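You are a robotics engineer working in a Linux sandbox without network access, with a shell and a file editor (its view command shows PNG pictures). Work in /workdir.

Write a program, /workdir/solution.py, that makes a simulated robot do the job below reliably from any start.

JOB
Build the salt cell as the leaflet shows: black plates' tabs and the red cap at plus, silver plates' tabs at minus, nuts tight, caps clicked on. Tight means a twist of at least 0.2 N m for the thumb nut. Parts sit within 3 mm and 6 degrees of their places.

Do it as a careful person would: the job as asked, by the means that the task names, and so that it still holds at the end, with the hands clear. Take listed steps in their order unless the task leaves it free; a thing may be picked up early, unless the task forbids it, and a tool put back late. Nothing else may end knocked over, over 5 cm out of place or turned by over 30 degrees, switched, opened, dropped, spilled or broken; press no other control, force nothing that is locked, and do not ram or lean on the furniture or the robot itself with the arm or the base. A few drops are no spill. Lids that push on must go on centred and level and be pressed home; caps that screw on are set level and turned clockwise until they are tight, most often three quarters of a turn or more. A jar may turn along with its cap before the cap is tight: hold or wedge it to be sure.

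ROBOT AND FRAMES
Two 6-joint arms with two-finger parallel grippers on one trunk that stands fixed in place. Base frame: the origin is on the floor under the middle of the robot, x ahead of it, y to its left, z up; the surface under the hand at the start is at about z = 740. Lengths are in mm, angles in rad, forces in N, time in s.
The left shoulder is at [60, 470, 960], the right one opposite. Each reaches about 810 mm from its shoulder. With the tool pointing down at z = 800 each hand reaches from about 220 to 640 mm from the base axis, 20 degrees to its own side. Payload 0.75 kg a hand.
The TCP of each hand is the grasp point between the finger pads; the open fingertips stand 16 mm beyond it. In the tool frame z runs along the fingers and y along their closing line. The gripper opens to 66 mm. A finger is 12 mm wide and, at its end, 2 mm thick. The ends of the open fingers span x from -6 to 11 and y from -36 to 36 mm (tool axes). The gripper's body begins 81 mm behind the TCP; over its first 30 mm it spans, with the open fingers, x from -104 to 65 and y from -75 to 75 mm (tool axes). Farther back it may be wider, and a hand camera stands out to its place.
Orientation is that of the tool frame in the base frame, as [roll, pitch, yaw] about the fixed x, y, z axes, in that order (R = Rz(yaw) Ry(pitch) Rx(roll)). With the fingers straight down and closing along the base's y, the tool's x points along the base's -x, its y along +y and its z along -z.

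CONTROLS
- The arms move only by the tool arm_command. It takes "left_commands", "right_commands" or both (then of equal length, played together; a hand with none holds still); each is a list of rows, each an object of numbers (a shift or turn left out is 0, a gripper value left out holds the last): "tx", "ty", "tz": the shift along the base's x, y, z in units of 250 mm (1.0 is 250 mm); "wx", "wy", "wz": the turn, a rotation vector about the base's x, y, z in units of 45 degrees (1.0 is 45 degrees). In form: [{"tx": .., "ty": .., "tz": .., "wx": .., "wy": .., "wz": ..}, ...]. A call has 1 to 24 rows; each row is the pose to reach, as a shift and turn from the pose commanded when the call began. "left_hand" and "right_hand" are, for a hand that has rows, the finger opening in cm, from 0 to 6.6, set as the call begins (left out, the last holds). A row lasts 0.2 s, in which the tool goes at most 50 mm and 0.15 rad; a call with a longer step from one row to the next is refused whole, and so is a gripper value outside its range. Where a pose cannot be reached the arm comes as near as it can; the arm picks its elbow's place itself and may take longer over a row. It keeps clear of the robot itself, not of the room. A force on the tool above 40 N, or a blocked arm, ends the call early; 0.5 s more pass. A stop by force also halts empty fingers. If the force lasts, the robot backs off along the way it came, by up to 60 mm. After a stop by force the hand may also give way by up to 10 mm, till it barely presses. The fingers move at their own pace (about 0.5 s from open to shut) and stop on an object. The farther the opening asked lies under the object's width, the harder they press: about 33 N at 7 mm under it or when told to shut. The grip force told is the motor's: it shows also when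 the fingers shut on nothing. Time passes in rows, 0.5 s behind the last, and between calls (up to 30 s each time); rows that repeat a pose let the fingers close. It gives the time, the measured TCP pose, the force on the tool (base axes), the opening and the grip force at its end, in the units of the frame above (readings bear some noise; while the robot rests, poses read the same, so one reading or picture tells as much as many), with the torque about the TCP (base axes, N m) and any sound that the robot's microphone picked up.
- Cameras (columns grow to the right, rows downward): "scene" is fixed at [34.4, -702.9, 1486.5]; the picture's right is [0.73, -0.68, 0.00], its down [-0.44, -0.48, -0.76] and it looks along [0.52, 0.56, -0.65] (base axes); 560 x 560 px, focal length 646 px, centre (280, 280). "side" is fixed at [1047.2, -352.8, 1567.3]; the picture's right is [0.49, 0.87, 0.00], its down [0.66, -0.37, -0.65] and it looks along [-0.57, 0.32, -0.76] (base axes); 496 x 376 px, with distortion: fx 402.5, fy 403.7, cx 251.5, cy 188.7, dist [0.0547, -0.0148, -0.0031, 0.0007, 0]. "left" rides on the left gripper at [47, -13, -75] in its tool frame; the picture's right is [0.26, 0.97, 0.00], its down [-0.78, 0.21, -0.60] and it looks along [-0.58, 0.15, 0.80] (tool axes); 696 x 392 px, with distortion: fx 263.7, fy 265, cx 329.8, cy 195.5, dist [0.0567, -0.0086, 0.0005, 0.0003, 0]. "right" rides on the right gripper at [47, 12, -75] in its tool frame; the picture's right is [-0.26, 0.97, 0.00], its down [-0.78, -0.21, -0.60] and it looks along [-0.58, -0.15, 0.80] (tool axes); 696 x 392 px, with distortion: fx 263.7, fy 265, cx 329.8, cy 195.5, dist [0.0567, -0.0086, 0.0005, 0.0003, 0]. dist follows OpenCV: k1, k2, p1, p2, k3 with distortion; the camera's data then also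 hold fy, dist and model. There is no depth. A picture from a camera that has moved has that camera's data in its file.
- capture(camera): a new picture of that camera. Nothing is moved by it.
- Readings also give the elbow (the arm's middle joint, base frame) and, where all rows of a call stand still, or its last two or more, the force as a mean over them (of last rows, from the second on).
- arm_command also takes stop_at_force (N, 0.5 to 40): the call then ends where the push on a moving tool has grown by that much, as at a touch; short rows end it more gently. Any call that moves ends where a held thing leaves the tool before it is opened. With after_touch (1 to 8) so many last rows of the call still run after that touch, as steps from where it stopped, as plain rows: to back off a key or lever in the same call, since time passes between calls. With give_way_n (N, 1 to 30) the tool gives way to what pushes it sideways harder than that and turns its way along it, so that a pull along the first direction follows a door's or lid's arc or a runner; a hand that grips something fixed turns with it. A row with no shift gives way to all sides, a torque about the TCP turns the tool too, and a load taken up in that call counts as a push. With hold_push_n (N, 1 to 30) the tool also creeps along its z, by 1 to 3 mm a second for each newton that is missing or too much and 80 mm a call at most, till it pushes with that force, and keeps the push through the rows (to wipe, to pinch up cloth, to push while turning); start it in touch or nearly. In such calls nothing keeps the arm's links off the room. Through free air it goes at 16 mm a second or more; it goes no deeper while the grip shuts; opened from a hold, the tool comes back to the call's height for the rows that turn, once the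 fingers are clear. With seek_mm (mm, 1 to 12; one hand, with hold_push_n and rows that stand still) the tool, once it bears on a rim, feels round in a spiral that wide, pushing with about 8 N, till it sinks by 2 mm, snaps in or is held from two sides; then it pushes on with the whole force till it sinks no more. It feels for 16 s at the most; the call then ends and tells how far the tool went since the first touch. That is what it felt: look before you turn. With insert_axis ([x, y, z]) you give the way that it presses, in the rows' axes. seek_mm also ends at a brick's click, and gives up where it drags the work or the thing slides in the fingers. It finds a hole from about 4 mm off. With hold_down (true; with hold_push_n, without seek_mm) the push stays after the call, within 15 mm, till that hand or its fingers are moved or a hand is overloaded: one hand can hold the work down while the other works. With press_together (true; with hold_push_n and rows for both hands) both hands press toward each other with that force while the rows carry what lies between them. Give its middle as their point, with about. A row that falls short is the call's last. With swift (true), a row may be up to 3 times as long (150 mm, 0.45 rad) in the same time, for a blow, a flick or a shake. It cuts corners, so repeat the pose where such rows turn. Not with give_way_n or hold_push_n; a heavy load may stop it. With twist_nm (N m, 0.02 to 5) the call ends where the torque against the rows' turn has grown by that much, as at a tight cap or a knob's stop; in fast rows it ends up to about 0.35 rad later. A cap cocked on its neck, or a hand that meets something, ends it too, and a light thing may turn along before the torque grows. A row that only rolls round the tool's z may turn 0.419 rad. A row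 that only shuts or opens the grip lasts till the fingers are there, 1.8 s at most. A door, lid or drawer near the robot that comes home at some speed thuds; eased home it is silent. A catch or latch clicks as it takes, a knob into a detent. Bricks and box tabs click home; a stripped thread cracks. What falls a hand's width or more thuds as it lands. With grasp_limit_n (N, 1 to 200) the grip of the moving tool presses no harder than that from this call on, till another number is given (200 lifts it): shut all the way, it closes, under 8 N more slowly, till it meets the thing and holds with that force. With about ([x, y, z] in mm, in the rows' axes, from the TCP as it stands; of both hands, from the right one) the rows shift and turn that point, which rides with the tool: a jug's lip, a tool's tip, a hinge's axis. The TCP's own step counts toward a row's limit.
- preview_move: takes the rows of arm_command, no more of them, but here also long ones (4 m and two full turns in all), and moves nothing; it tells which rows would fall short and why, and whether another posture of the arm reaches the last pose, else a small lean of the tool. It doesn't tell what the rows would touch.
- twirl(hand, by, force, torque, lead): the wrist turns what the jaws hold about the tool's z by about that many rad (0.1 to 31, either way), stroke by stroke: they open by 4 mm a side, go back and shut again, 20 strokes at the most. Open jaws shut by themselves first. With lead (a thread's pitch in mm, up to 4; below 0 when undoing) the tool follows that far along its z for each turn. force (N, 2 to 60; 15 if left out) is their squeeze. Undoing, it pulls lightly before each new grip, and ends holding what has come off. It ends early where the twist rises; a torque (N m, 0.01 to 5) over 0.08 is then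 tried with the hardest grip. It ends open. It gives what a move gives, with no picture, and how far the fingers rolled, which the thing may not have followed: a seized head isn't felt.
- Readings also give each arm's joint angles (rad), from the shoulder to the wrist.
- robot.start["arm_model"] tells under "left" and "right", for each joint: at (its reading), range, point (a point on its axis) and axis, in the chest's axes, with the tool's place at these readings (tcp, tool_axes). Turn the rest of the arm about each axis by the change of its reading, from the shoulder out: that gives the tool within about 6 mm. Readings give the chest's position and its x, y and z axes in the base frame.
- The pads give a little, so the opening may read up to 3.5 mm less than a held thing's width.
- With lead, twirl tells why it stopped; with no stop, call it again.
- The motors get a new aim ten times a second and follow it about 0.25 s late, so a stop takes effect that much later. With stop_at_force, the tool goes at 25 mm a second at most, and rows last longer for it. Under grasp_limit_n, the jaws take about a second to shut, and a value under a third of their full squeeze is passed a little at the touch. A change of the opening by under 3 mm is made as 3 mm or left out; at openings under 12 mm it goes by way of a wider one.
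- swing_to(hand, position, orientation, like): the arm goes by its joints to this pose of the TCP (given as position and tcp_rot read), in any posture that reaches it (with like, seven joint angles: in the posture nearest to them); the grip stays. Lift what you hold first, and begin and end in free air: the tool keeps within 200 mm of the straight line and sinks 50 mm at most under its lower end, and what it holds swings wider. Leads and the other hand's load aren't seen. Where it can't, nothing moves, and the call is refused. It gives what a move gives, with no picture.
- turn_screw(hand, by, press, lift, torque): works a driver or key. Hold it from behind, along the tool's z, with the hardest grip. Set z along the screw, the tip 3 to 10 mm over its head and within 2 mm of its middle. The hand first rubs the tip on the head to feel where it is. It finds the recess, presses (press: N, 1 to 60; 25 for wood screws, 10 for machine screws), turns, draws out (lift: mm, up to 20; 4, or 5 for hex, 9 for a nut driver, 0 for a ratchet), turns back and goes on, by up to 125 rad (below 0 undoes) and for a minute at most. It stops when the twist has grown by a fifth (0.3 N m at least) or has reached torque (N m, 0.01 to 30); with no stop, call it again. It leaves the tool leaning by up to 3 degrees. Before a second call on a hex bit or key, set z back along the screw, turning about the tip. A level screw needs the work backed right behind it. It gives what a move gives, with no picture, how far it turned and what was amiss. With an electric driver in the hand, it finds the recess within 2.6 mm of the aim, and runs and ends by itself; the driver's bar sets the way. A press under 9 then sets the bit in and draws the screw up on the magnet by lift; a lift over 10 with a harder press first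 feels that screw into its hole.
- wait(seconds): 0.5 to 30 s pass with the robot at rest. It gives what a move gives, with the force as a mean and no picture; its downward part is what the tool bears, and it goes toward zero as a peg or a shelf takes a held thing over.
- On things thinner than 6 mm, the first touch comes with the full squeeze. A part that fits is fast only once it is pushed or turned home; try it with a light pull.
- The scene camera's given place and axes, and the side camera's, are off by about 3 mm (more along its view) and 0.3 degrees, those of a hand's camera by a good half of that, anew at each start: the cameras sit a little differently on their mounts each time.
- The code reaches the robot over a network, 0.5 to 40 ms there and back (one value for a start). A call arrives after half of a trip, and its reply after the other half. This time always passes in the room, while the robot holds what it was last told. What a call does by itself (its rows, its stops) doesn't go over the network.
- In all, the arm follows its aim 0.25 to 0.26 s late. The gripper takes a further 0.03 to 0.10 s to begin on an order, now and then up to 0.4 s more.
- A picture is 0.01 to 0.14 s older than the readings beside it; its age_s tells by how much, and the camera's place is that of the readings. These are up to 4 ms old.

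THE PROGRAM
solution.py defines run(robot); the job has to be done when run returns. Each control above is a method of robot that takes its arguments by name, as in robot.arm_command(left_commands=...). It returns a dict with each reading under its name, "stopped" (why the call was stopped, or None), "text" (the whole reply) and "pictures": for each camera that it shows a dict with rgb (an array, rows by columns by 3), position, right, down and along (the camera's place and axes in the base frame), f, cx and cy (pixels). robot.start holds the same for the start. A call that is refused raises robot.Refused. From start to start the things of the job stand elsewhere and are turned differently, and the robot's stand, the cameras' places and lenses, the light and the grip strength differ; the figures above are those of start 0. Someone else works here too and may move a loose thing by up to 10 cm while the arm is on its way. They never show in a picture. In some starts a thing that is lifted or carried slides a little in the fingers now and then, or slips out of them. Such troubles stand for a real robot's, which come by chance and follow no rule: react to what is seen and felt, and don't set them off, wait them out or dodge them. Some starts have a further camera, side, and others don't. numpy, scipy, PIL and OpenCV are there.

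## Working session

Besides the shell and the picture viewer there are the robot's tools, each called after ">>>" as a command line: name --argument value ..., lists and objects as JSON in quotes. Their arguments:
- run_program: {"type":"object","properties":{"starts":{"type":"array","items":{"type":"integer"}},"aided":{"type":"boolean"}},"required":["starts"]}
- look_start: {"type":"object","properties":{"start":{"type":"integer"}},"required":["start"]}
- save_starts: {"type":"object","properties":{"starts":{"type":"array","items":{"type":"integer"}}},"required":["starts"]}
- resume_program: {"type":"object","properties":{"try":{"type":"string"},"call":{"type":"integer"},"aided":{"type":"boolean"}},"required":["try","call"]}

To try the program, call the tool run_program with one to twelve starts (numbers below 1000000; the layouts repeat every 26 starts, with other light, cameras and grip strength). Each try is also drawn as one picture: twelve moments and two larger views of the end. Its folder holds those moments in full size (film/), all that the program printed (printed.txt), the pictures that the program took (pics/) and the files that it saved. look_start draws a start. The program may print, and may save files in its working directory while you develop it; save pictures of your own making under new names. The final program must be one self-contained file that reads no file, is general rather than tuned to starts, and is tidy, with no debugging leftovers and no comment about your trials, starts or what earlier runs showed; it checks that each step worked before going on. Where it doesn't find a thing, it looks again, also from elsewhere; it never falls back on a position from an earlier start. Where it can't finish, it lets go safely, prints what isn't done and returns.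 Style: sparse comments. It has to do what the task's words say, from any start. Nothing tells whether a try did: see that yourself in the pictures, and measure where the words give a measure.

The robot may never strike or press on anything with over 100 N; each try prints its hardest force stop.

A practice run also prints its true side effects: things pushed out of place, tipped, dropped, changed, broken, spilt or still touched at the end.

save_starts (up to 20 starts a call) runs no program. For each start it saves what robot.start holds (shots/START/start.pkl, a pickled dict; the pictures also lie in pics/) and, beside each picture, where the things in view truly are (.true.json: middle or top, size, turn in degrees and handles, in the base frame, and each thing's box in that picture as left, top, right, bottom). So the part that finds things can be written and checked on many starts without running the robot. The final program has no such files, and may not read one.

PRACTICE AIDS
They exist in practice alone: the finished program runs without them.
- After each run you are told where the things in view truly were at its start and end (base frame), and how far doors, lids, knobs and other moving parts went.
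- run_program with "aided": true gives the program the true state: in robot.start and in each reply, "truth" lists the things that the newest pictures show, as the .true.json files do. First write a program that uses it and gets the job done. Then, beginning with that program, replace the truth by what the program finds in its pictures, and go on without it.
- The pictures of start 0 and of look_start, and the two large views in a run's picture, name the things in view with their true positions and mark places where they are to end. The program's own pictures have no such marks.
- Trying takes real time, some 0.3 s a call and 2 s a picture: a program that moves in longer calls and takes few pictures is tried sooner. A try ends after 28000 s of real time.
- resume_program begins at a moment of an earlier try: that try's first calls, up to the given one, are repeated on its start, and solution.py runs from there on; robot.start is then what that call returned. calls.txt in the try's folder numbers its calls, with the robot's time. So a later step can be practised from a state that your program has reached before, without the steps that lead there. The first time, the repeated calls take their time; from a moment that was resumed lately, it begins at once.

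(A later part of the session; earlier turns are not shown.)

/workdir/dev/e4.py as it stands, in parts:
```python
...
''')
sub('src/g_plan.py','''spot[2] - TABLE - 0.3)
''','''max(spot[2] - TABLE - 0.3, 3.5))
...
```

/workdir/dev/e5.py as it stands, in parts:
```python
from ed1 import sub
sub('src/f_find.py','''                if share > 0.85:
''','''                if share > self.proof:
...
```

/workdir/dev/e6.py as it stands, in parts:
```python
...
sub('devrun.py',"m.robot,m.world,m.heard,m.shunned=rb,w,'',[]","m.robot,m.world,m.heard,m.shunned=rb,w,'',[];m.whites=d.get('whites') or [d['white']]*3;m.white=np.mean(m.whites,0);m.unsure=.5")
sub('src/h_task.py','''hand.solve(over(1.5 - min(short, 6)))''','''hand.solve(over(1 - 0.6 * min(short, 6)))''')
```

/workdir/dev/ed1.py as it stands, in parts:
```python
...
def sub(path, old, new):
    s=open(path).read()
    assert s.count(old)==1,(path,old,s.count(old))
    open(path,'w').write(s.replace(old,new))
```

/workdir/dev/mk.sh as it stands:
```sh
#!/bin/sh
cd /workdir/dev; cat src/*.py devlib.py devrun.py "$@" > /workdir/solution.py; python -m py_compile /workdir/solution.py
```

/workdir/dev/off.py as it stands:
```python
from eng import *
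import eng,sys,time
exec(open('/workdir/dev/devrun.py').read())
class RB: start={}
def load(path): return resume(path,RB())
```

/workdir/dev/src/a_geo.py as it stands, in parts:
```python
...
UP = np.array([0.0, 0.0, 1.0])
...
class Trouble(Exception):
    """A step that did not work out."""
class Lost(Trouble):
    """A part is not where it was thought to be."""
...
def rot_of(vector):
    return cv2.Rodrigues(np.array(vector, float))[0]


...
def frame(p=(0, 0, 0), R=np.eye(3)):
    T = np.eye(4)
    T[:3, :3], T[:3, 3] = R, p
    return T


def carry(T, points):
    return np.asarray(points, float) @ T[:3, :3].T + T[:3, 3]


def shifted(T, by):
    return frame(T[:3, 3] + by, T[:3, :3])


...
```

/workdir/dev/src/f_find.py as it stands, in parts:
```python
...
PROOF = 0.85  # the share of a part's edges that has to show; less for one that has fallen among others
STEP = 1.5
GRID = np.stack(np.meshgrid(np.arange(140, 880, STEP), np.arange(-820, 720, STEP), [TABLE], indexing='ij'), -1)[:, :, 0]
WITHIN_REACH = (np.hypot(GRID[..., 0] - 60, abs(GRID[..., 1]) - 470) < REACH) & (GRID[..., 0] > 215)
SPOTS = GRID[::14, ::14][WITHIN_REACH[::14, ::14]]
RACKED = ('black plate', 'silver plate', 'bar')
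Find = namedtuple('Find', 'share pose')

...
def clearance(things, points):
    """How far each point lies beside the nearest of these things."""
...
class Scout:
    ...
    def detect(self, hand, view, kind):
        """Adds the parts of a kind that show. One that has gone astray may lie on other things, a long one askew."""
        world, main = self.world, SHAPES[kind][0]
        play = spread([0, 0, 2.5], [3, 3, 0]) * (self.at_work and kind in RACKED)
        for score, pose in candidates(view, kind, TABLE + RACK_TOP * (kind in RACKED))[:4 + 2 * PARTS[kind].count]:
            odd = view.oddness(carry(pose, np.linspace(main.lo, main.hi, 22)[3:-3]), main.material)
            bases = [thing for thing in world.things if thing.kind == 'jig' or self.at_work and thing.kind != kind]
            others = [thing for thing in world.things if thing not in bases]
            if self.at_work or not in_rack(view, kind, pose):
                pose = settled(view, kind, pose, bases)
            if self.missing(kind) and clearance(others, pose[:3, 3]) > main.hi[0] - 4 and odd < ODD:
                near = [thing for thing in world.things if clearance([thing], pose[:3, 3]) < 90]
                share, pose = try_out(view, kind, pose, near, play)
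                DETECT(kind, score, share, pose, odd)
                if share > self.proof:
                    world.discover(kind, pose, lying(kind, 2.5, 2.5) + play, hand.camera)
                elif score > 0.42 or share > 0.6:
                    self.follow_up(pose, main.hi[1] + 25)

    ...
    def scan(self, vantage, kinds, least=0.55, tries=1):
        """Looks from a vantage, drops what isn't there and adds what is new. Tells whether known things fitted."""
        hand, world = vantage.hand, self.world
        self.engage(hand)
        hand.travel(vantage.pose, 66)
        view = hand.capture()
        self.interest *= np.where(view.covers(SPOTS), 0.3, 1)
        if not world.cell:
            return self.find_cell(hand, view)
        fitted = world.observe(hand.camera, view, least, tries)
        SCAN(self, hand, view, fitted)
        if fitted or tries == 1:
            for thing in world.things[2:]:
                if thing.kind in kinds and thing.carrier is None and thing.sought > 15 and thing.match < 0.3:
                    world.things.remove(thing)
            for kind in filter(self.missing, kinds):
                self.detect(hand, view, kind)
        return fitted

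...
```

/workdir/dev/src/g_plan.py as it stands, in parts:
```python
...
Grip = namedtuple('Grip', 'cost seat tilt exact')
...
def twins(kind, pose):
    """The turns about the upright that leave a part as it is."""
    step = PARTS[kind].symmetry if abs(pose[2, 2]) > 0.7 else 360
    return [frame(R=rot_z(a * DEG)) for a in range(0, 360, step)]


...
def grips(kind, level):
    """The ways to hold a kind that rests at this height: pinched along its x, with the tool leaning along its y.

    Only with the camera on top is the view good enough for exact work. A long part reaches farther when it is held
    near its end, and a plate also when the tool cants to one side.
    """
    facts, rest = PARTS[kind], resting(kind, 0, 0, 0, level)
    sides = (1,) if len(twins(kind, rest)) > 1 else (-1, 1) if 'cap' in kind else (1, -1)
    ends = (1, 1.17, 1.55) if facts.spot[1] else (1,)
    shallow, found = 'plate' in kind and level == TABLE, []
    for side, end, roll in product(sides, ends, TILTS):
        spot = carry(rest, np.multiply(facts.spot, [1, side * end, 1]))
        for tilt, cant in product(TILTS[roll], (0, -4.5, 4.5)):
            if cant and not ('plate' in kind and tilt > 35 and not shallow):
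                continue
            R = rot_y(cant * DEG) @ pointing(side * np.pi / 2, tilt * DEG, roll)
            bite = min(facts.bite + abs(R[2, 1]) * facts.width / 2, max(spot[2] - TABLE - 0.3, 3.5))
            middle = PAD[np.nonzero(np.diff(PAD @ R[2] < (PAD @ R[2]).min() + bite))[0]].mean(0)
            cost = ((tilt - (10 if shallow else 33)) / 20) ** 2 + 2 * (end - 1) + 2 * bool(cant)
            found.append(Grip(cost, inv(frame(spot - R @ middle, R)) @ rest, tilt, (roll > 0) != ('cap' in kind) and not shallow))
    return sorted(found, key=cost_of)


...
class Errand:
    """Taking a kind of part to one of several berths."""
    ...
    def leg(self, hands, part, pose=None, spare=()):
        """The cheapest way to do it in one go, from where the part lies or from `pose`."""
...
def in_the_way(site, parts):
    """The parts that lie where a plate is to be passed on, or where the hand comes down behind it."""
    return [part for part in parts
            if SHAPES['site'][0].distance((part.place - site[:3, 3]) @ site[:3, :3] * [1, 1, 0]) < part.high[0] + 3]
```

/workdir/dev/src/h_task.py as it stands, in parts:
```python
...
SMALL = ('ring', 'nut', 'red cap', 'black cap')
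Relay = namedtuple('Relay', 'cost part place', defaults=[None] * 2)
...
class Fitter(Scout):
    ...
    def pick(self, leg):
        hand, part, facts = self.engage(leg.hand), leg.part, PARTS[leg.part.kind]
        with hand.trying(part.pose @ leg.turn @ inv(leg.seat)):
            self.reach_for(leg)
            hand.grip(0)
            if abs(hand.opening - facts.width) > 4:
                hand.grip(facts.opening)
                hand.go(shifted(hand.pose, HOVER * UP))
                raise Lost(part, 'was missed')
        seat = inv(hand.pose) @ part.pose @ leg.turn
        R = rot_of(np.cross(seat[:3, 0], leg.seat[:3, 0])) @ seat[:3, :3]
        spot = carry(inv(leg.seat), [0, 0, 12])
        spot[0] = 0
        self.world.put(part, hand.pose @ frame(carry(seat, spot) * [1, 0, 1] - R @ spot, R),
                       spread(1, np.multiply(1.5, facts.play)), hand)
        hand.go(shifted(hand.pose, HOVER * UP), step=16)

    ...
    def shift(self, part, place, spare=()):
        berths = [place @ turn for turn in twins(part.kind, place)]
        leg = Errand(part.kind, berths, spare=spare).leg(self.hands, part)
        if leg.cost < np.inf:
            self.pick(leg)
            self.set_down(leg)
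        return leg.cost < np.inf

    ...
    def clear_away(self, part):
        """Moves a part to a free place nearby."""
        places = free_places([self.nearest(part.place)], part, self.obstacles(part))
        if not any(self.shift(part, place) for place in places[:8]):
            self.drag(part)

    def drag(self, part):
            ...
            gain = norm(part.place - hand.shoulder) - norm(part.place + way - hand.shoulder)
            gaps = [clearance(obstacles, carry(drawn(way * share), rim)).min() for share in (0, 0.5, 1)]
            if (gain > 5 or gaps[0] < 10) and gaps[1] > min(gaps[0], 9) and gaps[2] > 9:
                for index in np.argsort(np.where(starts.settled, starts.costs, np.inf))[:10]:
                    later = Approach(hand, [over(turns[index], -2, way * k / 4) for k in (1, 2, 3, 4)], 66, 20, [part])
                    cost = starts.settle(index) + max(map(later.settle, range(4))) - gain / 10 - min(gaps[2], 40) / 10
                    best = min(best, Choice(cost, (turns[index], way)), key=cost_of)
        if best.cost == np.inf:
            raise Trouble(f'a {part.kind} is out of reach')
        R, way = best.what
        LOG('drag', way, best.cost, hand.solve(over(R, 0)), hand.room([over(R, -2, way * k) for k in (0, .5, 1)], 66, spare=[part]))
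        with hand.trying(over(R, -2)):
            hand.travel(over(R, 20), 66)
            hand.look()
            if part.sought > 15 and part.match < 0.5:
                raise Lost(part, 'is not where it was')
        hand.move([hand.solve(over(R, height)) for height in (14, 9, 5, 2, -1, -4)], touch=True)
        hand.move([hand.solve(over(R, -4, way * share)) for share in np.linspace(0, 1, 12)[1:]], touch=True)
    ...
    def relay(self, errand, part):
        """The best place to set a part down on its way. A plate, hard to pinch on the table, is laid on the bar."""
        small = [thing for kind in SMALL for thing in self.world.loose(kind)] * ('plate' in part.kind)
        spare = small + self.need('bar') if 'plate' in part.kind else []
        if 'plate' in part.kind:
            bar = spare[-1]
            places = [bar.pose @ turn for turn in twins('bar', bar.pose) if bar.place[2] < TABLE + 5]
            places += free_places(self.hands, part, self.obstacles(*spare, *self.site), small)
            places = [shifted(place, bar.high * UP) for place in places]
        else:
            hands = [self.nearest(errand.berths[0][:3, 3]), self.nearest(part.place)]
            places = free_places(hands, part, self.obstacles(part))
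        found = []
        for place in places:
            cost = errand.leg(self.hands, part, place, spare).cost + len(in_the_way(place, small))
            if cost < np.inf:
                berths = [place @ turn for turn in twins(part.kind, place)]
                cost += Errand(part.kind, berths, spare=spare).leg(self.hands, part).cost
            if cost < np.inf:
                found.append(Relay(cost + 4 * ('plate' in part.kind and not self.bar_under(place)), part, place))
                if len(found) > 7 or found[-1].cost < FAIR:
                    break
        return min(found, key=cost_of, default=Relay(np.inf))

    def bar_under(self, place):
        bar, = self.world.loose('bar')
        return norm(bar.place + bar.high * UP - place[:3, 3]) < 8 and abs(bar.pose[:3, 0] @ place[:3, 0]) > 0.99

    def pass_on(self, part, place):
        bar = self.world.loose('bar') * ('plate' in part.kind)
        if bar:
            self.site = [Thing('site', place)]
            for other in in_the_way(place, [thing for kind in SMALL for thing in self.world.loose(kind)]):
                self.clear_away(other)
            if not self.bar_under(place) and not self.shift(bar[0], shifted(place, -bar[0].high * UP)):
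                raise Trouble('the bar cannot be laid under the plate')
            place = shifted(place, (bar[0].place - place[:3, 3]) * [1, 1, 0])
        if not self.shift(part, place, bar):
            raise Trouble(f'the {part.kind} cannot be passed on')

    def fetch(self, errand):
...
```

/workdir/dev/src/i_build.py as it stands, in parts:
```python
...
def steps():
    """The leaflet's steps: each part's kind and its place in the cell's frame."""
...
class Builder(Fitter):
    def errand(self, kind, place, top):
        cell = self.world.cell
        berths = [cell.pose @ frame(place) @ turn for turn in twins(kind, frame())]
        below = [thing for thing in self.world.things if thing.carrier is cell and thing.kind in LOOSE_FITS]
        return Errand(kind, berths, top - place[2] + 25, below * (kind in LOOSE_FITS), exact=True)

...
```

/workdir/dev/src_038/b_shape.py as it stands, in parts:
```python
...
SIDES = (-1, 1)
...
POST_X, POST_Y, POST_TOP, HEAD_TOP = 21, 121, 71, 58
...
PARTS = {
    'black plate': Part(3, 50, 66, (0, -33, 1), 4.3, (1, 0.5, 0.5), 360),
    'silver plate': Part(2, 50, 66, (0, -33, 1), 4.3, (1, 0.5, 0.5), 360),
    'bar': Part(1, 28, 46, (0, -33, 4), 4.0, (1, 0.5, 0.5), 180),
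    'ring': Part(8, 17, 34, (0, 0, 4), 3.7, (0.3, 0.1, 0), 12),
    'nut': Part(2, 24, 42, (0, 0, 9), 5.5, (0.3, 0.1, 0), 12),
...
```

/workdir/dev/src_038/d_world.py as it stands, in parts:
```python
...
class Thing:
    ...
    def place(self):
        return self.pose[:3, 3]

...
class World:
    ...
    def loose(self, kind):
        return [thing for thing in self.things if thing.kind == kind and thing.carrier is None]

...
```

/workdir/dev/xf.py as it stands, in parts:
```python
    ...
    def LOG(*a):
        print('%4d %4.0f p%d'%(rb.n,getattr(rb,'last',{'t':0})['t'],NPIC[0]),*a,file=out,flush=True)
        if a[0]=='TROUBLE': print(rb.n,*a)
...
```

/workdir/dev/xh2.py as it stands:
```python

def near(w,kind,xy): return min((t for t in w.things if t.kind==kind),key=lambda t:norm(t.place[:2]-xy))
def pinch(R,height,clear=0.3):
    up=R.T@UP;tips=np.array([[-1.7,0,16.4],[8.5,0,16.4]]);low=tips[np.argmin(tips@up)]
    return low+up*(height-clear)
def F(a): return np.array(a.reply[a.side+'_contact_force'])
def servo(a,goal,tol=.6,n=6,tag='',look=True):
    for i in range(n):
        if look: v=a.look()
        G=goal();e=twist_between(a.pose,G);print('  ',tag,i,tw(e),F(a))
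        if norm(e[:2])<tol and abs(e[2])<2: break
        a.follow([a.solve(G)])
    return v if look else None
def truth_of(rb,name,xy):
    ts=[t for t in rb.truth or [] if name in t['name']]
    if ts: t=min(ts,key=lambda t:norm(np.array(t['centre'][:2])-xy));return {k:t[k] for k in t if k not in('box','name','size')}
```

```bash
cd /workdir/dev; cp -r src src_040; cat > e7.py <<'EOF'
from ed1 import sub
f='src/f_find.py'
sub(f,"""                if share > self.proof:
""","""                if share > self.proof and (kind != 'black cap' or score > self.proof - SHADOW):
""")
sub(f,"""STEP = 1.5
""","""SHADOW = 0.41  # a shadow may have the black cap's edges, so its colour's score may fall only this far short of that share
STEP = 1.5
""")
sub(f,"""            for kind in filter(self.missing, kinds):
                self.detect""","""            for kind in filter(self.missing, PARTS):
                self.detect""")
g='src/g_plan.py'
sub(g,"""    near its end, and a plate also when the tool cants to one side.
""","""    near its end, and a plate also when the tool cants to one side. A cap can be carried by its ends, too.
""")
sub(g,"""    sides = (1,) if len(twins(kind, rest)) > 1 else (-1, 1) if 'cap' in kind else (1, -1)
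""","""    sides = (1,) if len(twins(kind, rest)) > 1 else (-1, 1, 0, 2) if 'cap' in kind else (1, -1)
""")
sub(g,"""            cost = ((tilt - (10 if shallow else 33)) / 20) ** 2 + 2 * (end - 1) + 2 * bool(cant)
            found.append(Grip(cost, inv(frame(spot - R @ middle, R)) @ rest, tilt, (roll > 0) != ('cap' in kind) and not shallow))
""","""            cost = ((tilt - (10 if shallow else 33)) / 20) ** 2 + 2 * (end - 1) + 2 * bool(cant) + (side not in SIDES)
            exact = (roll > 0) != ('cap' in kind) and not shallow and side in SIDES
            found.append(Grip(cost, inv(frame(spot - R @ middle, R)) @ rest, tilt, exact))
""")
h='src/h_task.py'
sub(h,"""        R = rot_of(np.cross(seat[:3, 0], leg.seat[:3, 0])) @ seat[:3, :3]
        spot = carry(inv(leg.seat), [0, 0, 12])
        spot[0] = 0
""","""        across = abs(leg.seat[1, :3]).argmax()
        R = rot_of(np.cross(seat[:3, across], leg.seat[:3, across])) @ seat[:3, :3]
        spot = carry(inv(leg.seat), [0, 0, 12])
        spot[across] = (part.low + part.high)[across] / 2
""")
sub(h,"""            raise Trouble(f'a {part.kind} is out of reach')
""","""            raise Lost(part, 'is out of reach')
""")
sub(h,"""                found.append(Relay(cost + 4 * ('plate' in part.kind and not self.bar_under(place)), part, place))
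""","""                if 'plate' in part.kind:
                    cost += 4 * (not self.bar_under(place)) + 8 * len(self.on_bar(part, place))
                found.append(Relay(cost, part, place))
""")
sub(h,"""    def pass_on(self, part, place):
""","""    def on_bar(self, part, place):
        \"\"\"The plates that have to come off the bar before it can bear this one at a place.\"\"\"
        bar, = self.world.loose('bar')
        spine = carry(bar.pose, np.outer(np.linspace(-1, 1, 9), bar.high * [0, 1, 0]))
        return [other for kind in PLATES for other in self.world.loose(kind) if other.place[2] > bar.place[2]
                and clearance([other], spine).min() < 8 and not (other is part and self.bar_under(place))]

    def pass_on(self, part, place):
""")
sub(h,"""            for other in in_the_way(place, [thing for kind in SMALL for thing in self.world.loose(kind)]):
                self.clear_away(other)
            if not self.bar_under(place) and not self.shift(bar[0], shifted(place, -bar[0].high * UP)):
                raise Trouble('the bar cannot be laid under the plate')
""","""            small = [thing for kind in SMALL for thing in self.world.loose(kind)]
            for other in self.on_bar(part, place) + in_the_way(place, small):
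                self.clear_away(other)
            if not self.bar_under(place) and not self.shift(bar[0], shifted(place, -bar[0].high * UP)):
                raise Lost(bar[0], 'cannot be laid under the plate')
""")
sub(h,"""            raise Trouble(f'the {part.kind} cannot be passed on')
""","""            raise Lost(part, 'cannot be passed on')
""")
sub(f,"""RACKED = ('black plate', 'silver plate', 'bar')
""","""PLATES = ('black plate', 'silver plate')
RACKED = PLATES + ('bar',)
""")
EOF
python e7.py; cat ed1.py; cat p2.py; cat pall.sh; cat eng.py | head -5; ls -la eng.py; ls ../runs | tail -15
```

```text
import re
def sub(path, old, new):
    s=open(path).read()
    assert s.count(old)==1,(path,old,s.count(old))
    open(path,'w').write(s.replace(old,new))
exec(open('p1.py').read())
import eng;eng.LOG=lambda *a:(a[0] in('TROUBLE','drag') and print('  ',*a));eng.FORCE=eng.TRUTH=lambda *a:0;eng.shows_mouth=lambda *a:False
T=[0,0]
def follow(self,path,opening=None,pause=0,touch=False,**o):
    n=0;q=self.q
    for t in path:
        st=twist_between(forward(q)[0],forward(t)[0]);n+=int(max(norm(st[:3])/47,norm(st[3:])/.14))+1;q=t
        if not np.all((JOINT_LOW-.035<t)&(t<JOINT_HIGH+.035)): print('   LIMIT',t)
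    T[0]+=.2*(n+pause+2)+.5
    self.q=q;self.pose=self.tool(q);self.reply=dict(self.reply)
    if opening is not None: self.reply[self.side+'_gripper_width']=opening or WID[0]
    n=[t for t in self.world.things if t.kind=='nut' and t.carrier is self.world.cell]
    self.reply[self.side+'_ft_torque']=np.array([0,0,.3*bool(n and n[-1].seat[2,3]<77.9 and n[0].seat[2,3]<77.9)])
Arm.follow=follow
def send(self,*a): self.heard='snap'
Arm.send=send;Arm.arrive=lambda *a:None
def look(self):
    T[1]+=1
    for t in self.world.things: t.match=1;t.sought=50
Hand.look=look
WID=[0];pk=Fitter.pick
def pick(self,leg):
    WID[0]=PARTS[leg.part.kind].width
    P=leg.part.pose@leg.turn@inv(leg.seat);Q=leg.berth@inv(leg.seat)
    if V or leg.cost>9: print('   %s %s %s->%s cost %.1f tilt %.0f %s'%(leg.hand.side,leg.part.kind,leg.part.place[:2].round(),leg.berth[:2,3].round(),leg.cost,np.arccos(-P[2,2])/DEG,'top' if P[2,0]>.01 else 'under'),leg.hand.solve(P)[2:],leg.hand.solve(Q)[2:],'t %.0f'%T[0])
    N[0]+=1;pk(self,leg)
Fitter.pick=pick
V=len(sys.argv)==2;_p=Fitter.persist
def persist(b,a,*x):
    try: return a(*x)
    except Trouble: pickle.dump([(t.kind,t.seat,getattr(t.carrier,'kind',None)) for t in b.world.things],open('fail%d.pkl'%i,'wb'));raise
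Fitter.persist=persist
for i in map(int,sys.argv[1:]):
    T[:]=0,0;N=[0];t0=time.time();rng=np.random.default_rng(i)
    def init(b,rb):
        b.world,b.hands=mk(i);b.site=[];b.active=b.hands[0];b.survey=lambda:None
        for k in('red cap','black cap'):
            d=det[(i,k)][0];x,y=d[3:5]
            if not(240<x<500 and abs(y)<250) or min(norm(t.place[:2]-(x,y)) for t in b.world.things)<35:
                while True:
                    x,y=rng.uniform(280,460),rng.uniform(-150,150)
                    if min(norm(t.place[:2]-(x,y)) for t in b.world.things)>45: break
            b.world.add(k,resting(k,x,y,rng.uniform(0,6.28),TABLE),spread(1,1))
    Builder.__init__=init
    run(None)
    print(i,'robot s %.0f looks %d picks %d cpu %.0f'%(*T,N[0],time.time()-t0),flush=True)
export OMP_NUM_THREADS=1 OPENBLAS_NUM_THREADS=1
python p2.py 0 1 2 3 4 5 6 7 8 9 10 11 12 > o0.txt 2>&1 &  python p2.py 13 14 15 16 17 18 19 20 21 22 23 24 25 > o22.txt 2>&1; wait; cat o0.txt o22.txt | cut -c1-150
import os,glob
for f in sorted(glob.glob('/workdir/dev/src/*.py')): exec(compile(open(f).read(),f,'exec'))
import pickle,json
from PIL import Image
np.set_printoptions(precision=2,suppress=True,linewidth=170)
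-rw-r--r-- 1 agent agent 392 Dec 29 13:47 eng.py
039_start11
039_start12
039_start9
040_start10
040_start11
040_start12
040_start13
040_start15
040_start16
040_start17
040_start18
040_start20
040_start21
040_start25
040_start9
```

```bash
cd /workdir/dev; cat p1.py; ls ../runs/*/cal.pkl | tr '\n' ' '; cat > p3.py <<'EOF'
exec(open('off.py').read())
import glob
eng.LOG=LOG=lambda *a:None
for path in sys.argv[1:]:
    b=load(path)
    for kind,place in steps()[-2:]:
        for part in b.world.loose(kind):
            t0=time.time();e=b.errand(kind,place,POST_TOP);d=e.leg(b.hands,part);r=b.relay(e,part)
            ex=''
            if r.cost<np.inf:
                l=Errand(kind,[r.place]).leg(b.hands,part);ex='ends' if abs(l.seat[1,2])>.7 else 'sides'
            print(path[8:22],kind,part.place.round(),'direct %.1f relay %.1f'%(d.cost,r.cost),ex,'%.0fs'%(time.time()-t0),flush=True)
EOF
export OMP_NUM_THREADS=1 OPENBLAS_NUM_THREADS=1; python p3.py ../runs/040*/cal.pkl ../runs/03[78]*start6/cal.pkl 2>&1 | tail -40
```

```text
from eng import *
import sys,time
det=pickle.load(open('det.pkl','rb'))
def cellxy(i):
    return pickle.load(open('cells.pkl','rb'))[i]
class RB: pass
def mk(i):
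    rb=RB();rb.start=start(i);w=World();H=[Hand(rb,w,h) for h in('right','left')]
    P=frame((*cellxy(i),TABLE));w.add('cell',P,spread(1,1),w.add('jig',P,spread(1,1)))
    tr=truth(i)
    for t in tr: w.add(KIND[t['name']],tpose(t),spread(1,1))
    for k in('black plate','silver plate'):
        ps=sorted(w.loose(k),key=lambda t:t.place[1]);mid=ps[1] if k[0]=='b' else ps[0]
        w.add('rack',frame((*mid.place[:2],TABLE),mid.pose[:3,:3]),spread(1,1))
    return w,H
../runs/007_start0/cal.pkl ../runs/027_start1/cal.pkl ../runs/027_start14/cal.pkl ../runs/027_start16/cal.pkl ../runs/027_start22/cal.pkl ../runs/027_start4/cal.pkl ../runs/027_start7/cal.pkl ../runs/028_start8/cal.pkl ../runs/037_start0/cal.pkl ../runs/037_start1/cal.pkl ../runs/037_start2/cal.pkl ../runs/037_start7/cal.pkl ../runs/038_start1/cal.pkl ../runs/038_start14/cal.pkl ../runs/038_start19/cal.pkl ../runs/038_start2/cal.pkl ../runs/038_start22/cal.pkl ../runs/038_start25/cal.pkl ../runs/038_start3/cal.pkl ../runs/038_start4/cal.pkl ../runs/038_start5/cal.pkl ../runs/038_start6/cal.pkl ../runs/038_start7/cal.pkl ../runs/038_start8/cal.pkl ../runs/039_start10/cal.pkl ../runs/039_start11/cal.pkl ../runs/039_start12/cal.pkl ../runs/039_start9/cal.pkl ../runs/040_start10/cal.pkl ../runs/040_start11/cal.pkl ../runs/040_start12/cal.pkl ../runs/040_start13/cal.pkl ../runs/040_start15/cal.pkl ../runs/040_start16/cal.pkl ../runs/040_start17/cal.pkl ../runs/040_start18/cal.pkl ../runs/040_start20/cal.pkl ../runs/040_start21/cal.pkl ../runs/040_start25/cal.pkl ../runs/040_start9/cal.pkl 040_start10/ca red cap [475.  23. 748.] direct 22.2 relay 14.5 ends 1s
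040_start10/ca black cap [495. 269. 748.] direct inf relay inf  6s
040_start11/ca red cap [462. -63. 748.] direct inf relay 4.7 ends 1s
040_start11/ca black cap [412. -82. 748.] direct 3.0 relay 3.7 sides 1s
040_start12/ca red cap [433.  81. 748.] direct 5.3 relay 4.4 ends 1s
040_start12/ca black cap [514. 107. 748.] direct 2.3 relay 3.4 sides 1s
040_start13/ca red cap [300.   1. 748.] direct 5.0 relay 4.1 sides 1s
040_start13/ca black cap [447.  62. 748.] direct 4.8 relay 5.0 ends 1s
040_start15/ca red cap [433.  16. 748.] direct 3.9 relay 4.3 ends 1s
040_start15/ca black cap [637. 109. 748.] direct inf relay inf  2s
040_start16/ca red cap [345.  14. 748.] direct 3.6 relay 4.1 sides 1s
040_start16/ca black cap [445.   5. 748.] direct inf relay 4.9 ends 1s
040_start17/ca red cap [430. 130. 748.] direct 2.8 relay 4.1 sides 1s
040_start17/ca black cap [435.  26. 748.] direct 2.7 relay 5.0 ends 1s
040_start18/ca red cap [398. 107. 748.] direct 3.7 relay 3.5 sides 1s
040_start18/ca black cap [ 377. -103.  748.] direct 4.9 relay 4.7 sides 1s
040_start20/ca red cap [332. -73. 748.] direct 2.9 relay 3.0 sides 1s
040_start20/ca black cap [480. -78. 748.] direct inf relay 6.8 ends 3s
040_start21/ca red cap [393. -12. 748.] direct 5.8 relay 5.5 sides 1s
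040_start21/ca black cap [414. -65. 748.] direct 3.5 relay 3.4 sides 1s
040_start25/ca red cap [401. 116. 748.] direct 2.9 relay 3.8 sides 1s
040_start25/ca black cap [409. -12. 748.] direct 2.6 relay 3.3 sides 1s
040_start9/cal red cap [439.  92. 748.] direct 2.4 relay 3.9 sides 1s
040_start9/cal black cap [477.  32. 748.] direct 16.7 relay 14.9 sides 2s
038_start6/cal red cap [488. 189. 748.] direct 2.4 relay 4.2 sides 1s
038_start6/cal black cap [518.  34. 748.] direct 9.4 relay 4.4 ends 1s
```

```bash
cd /workdir/dev; sh mk.sh xh2.py xf.py
```

```text
(no output)
```

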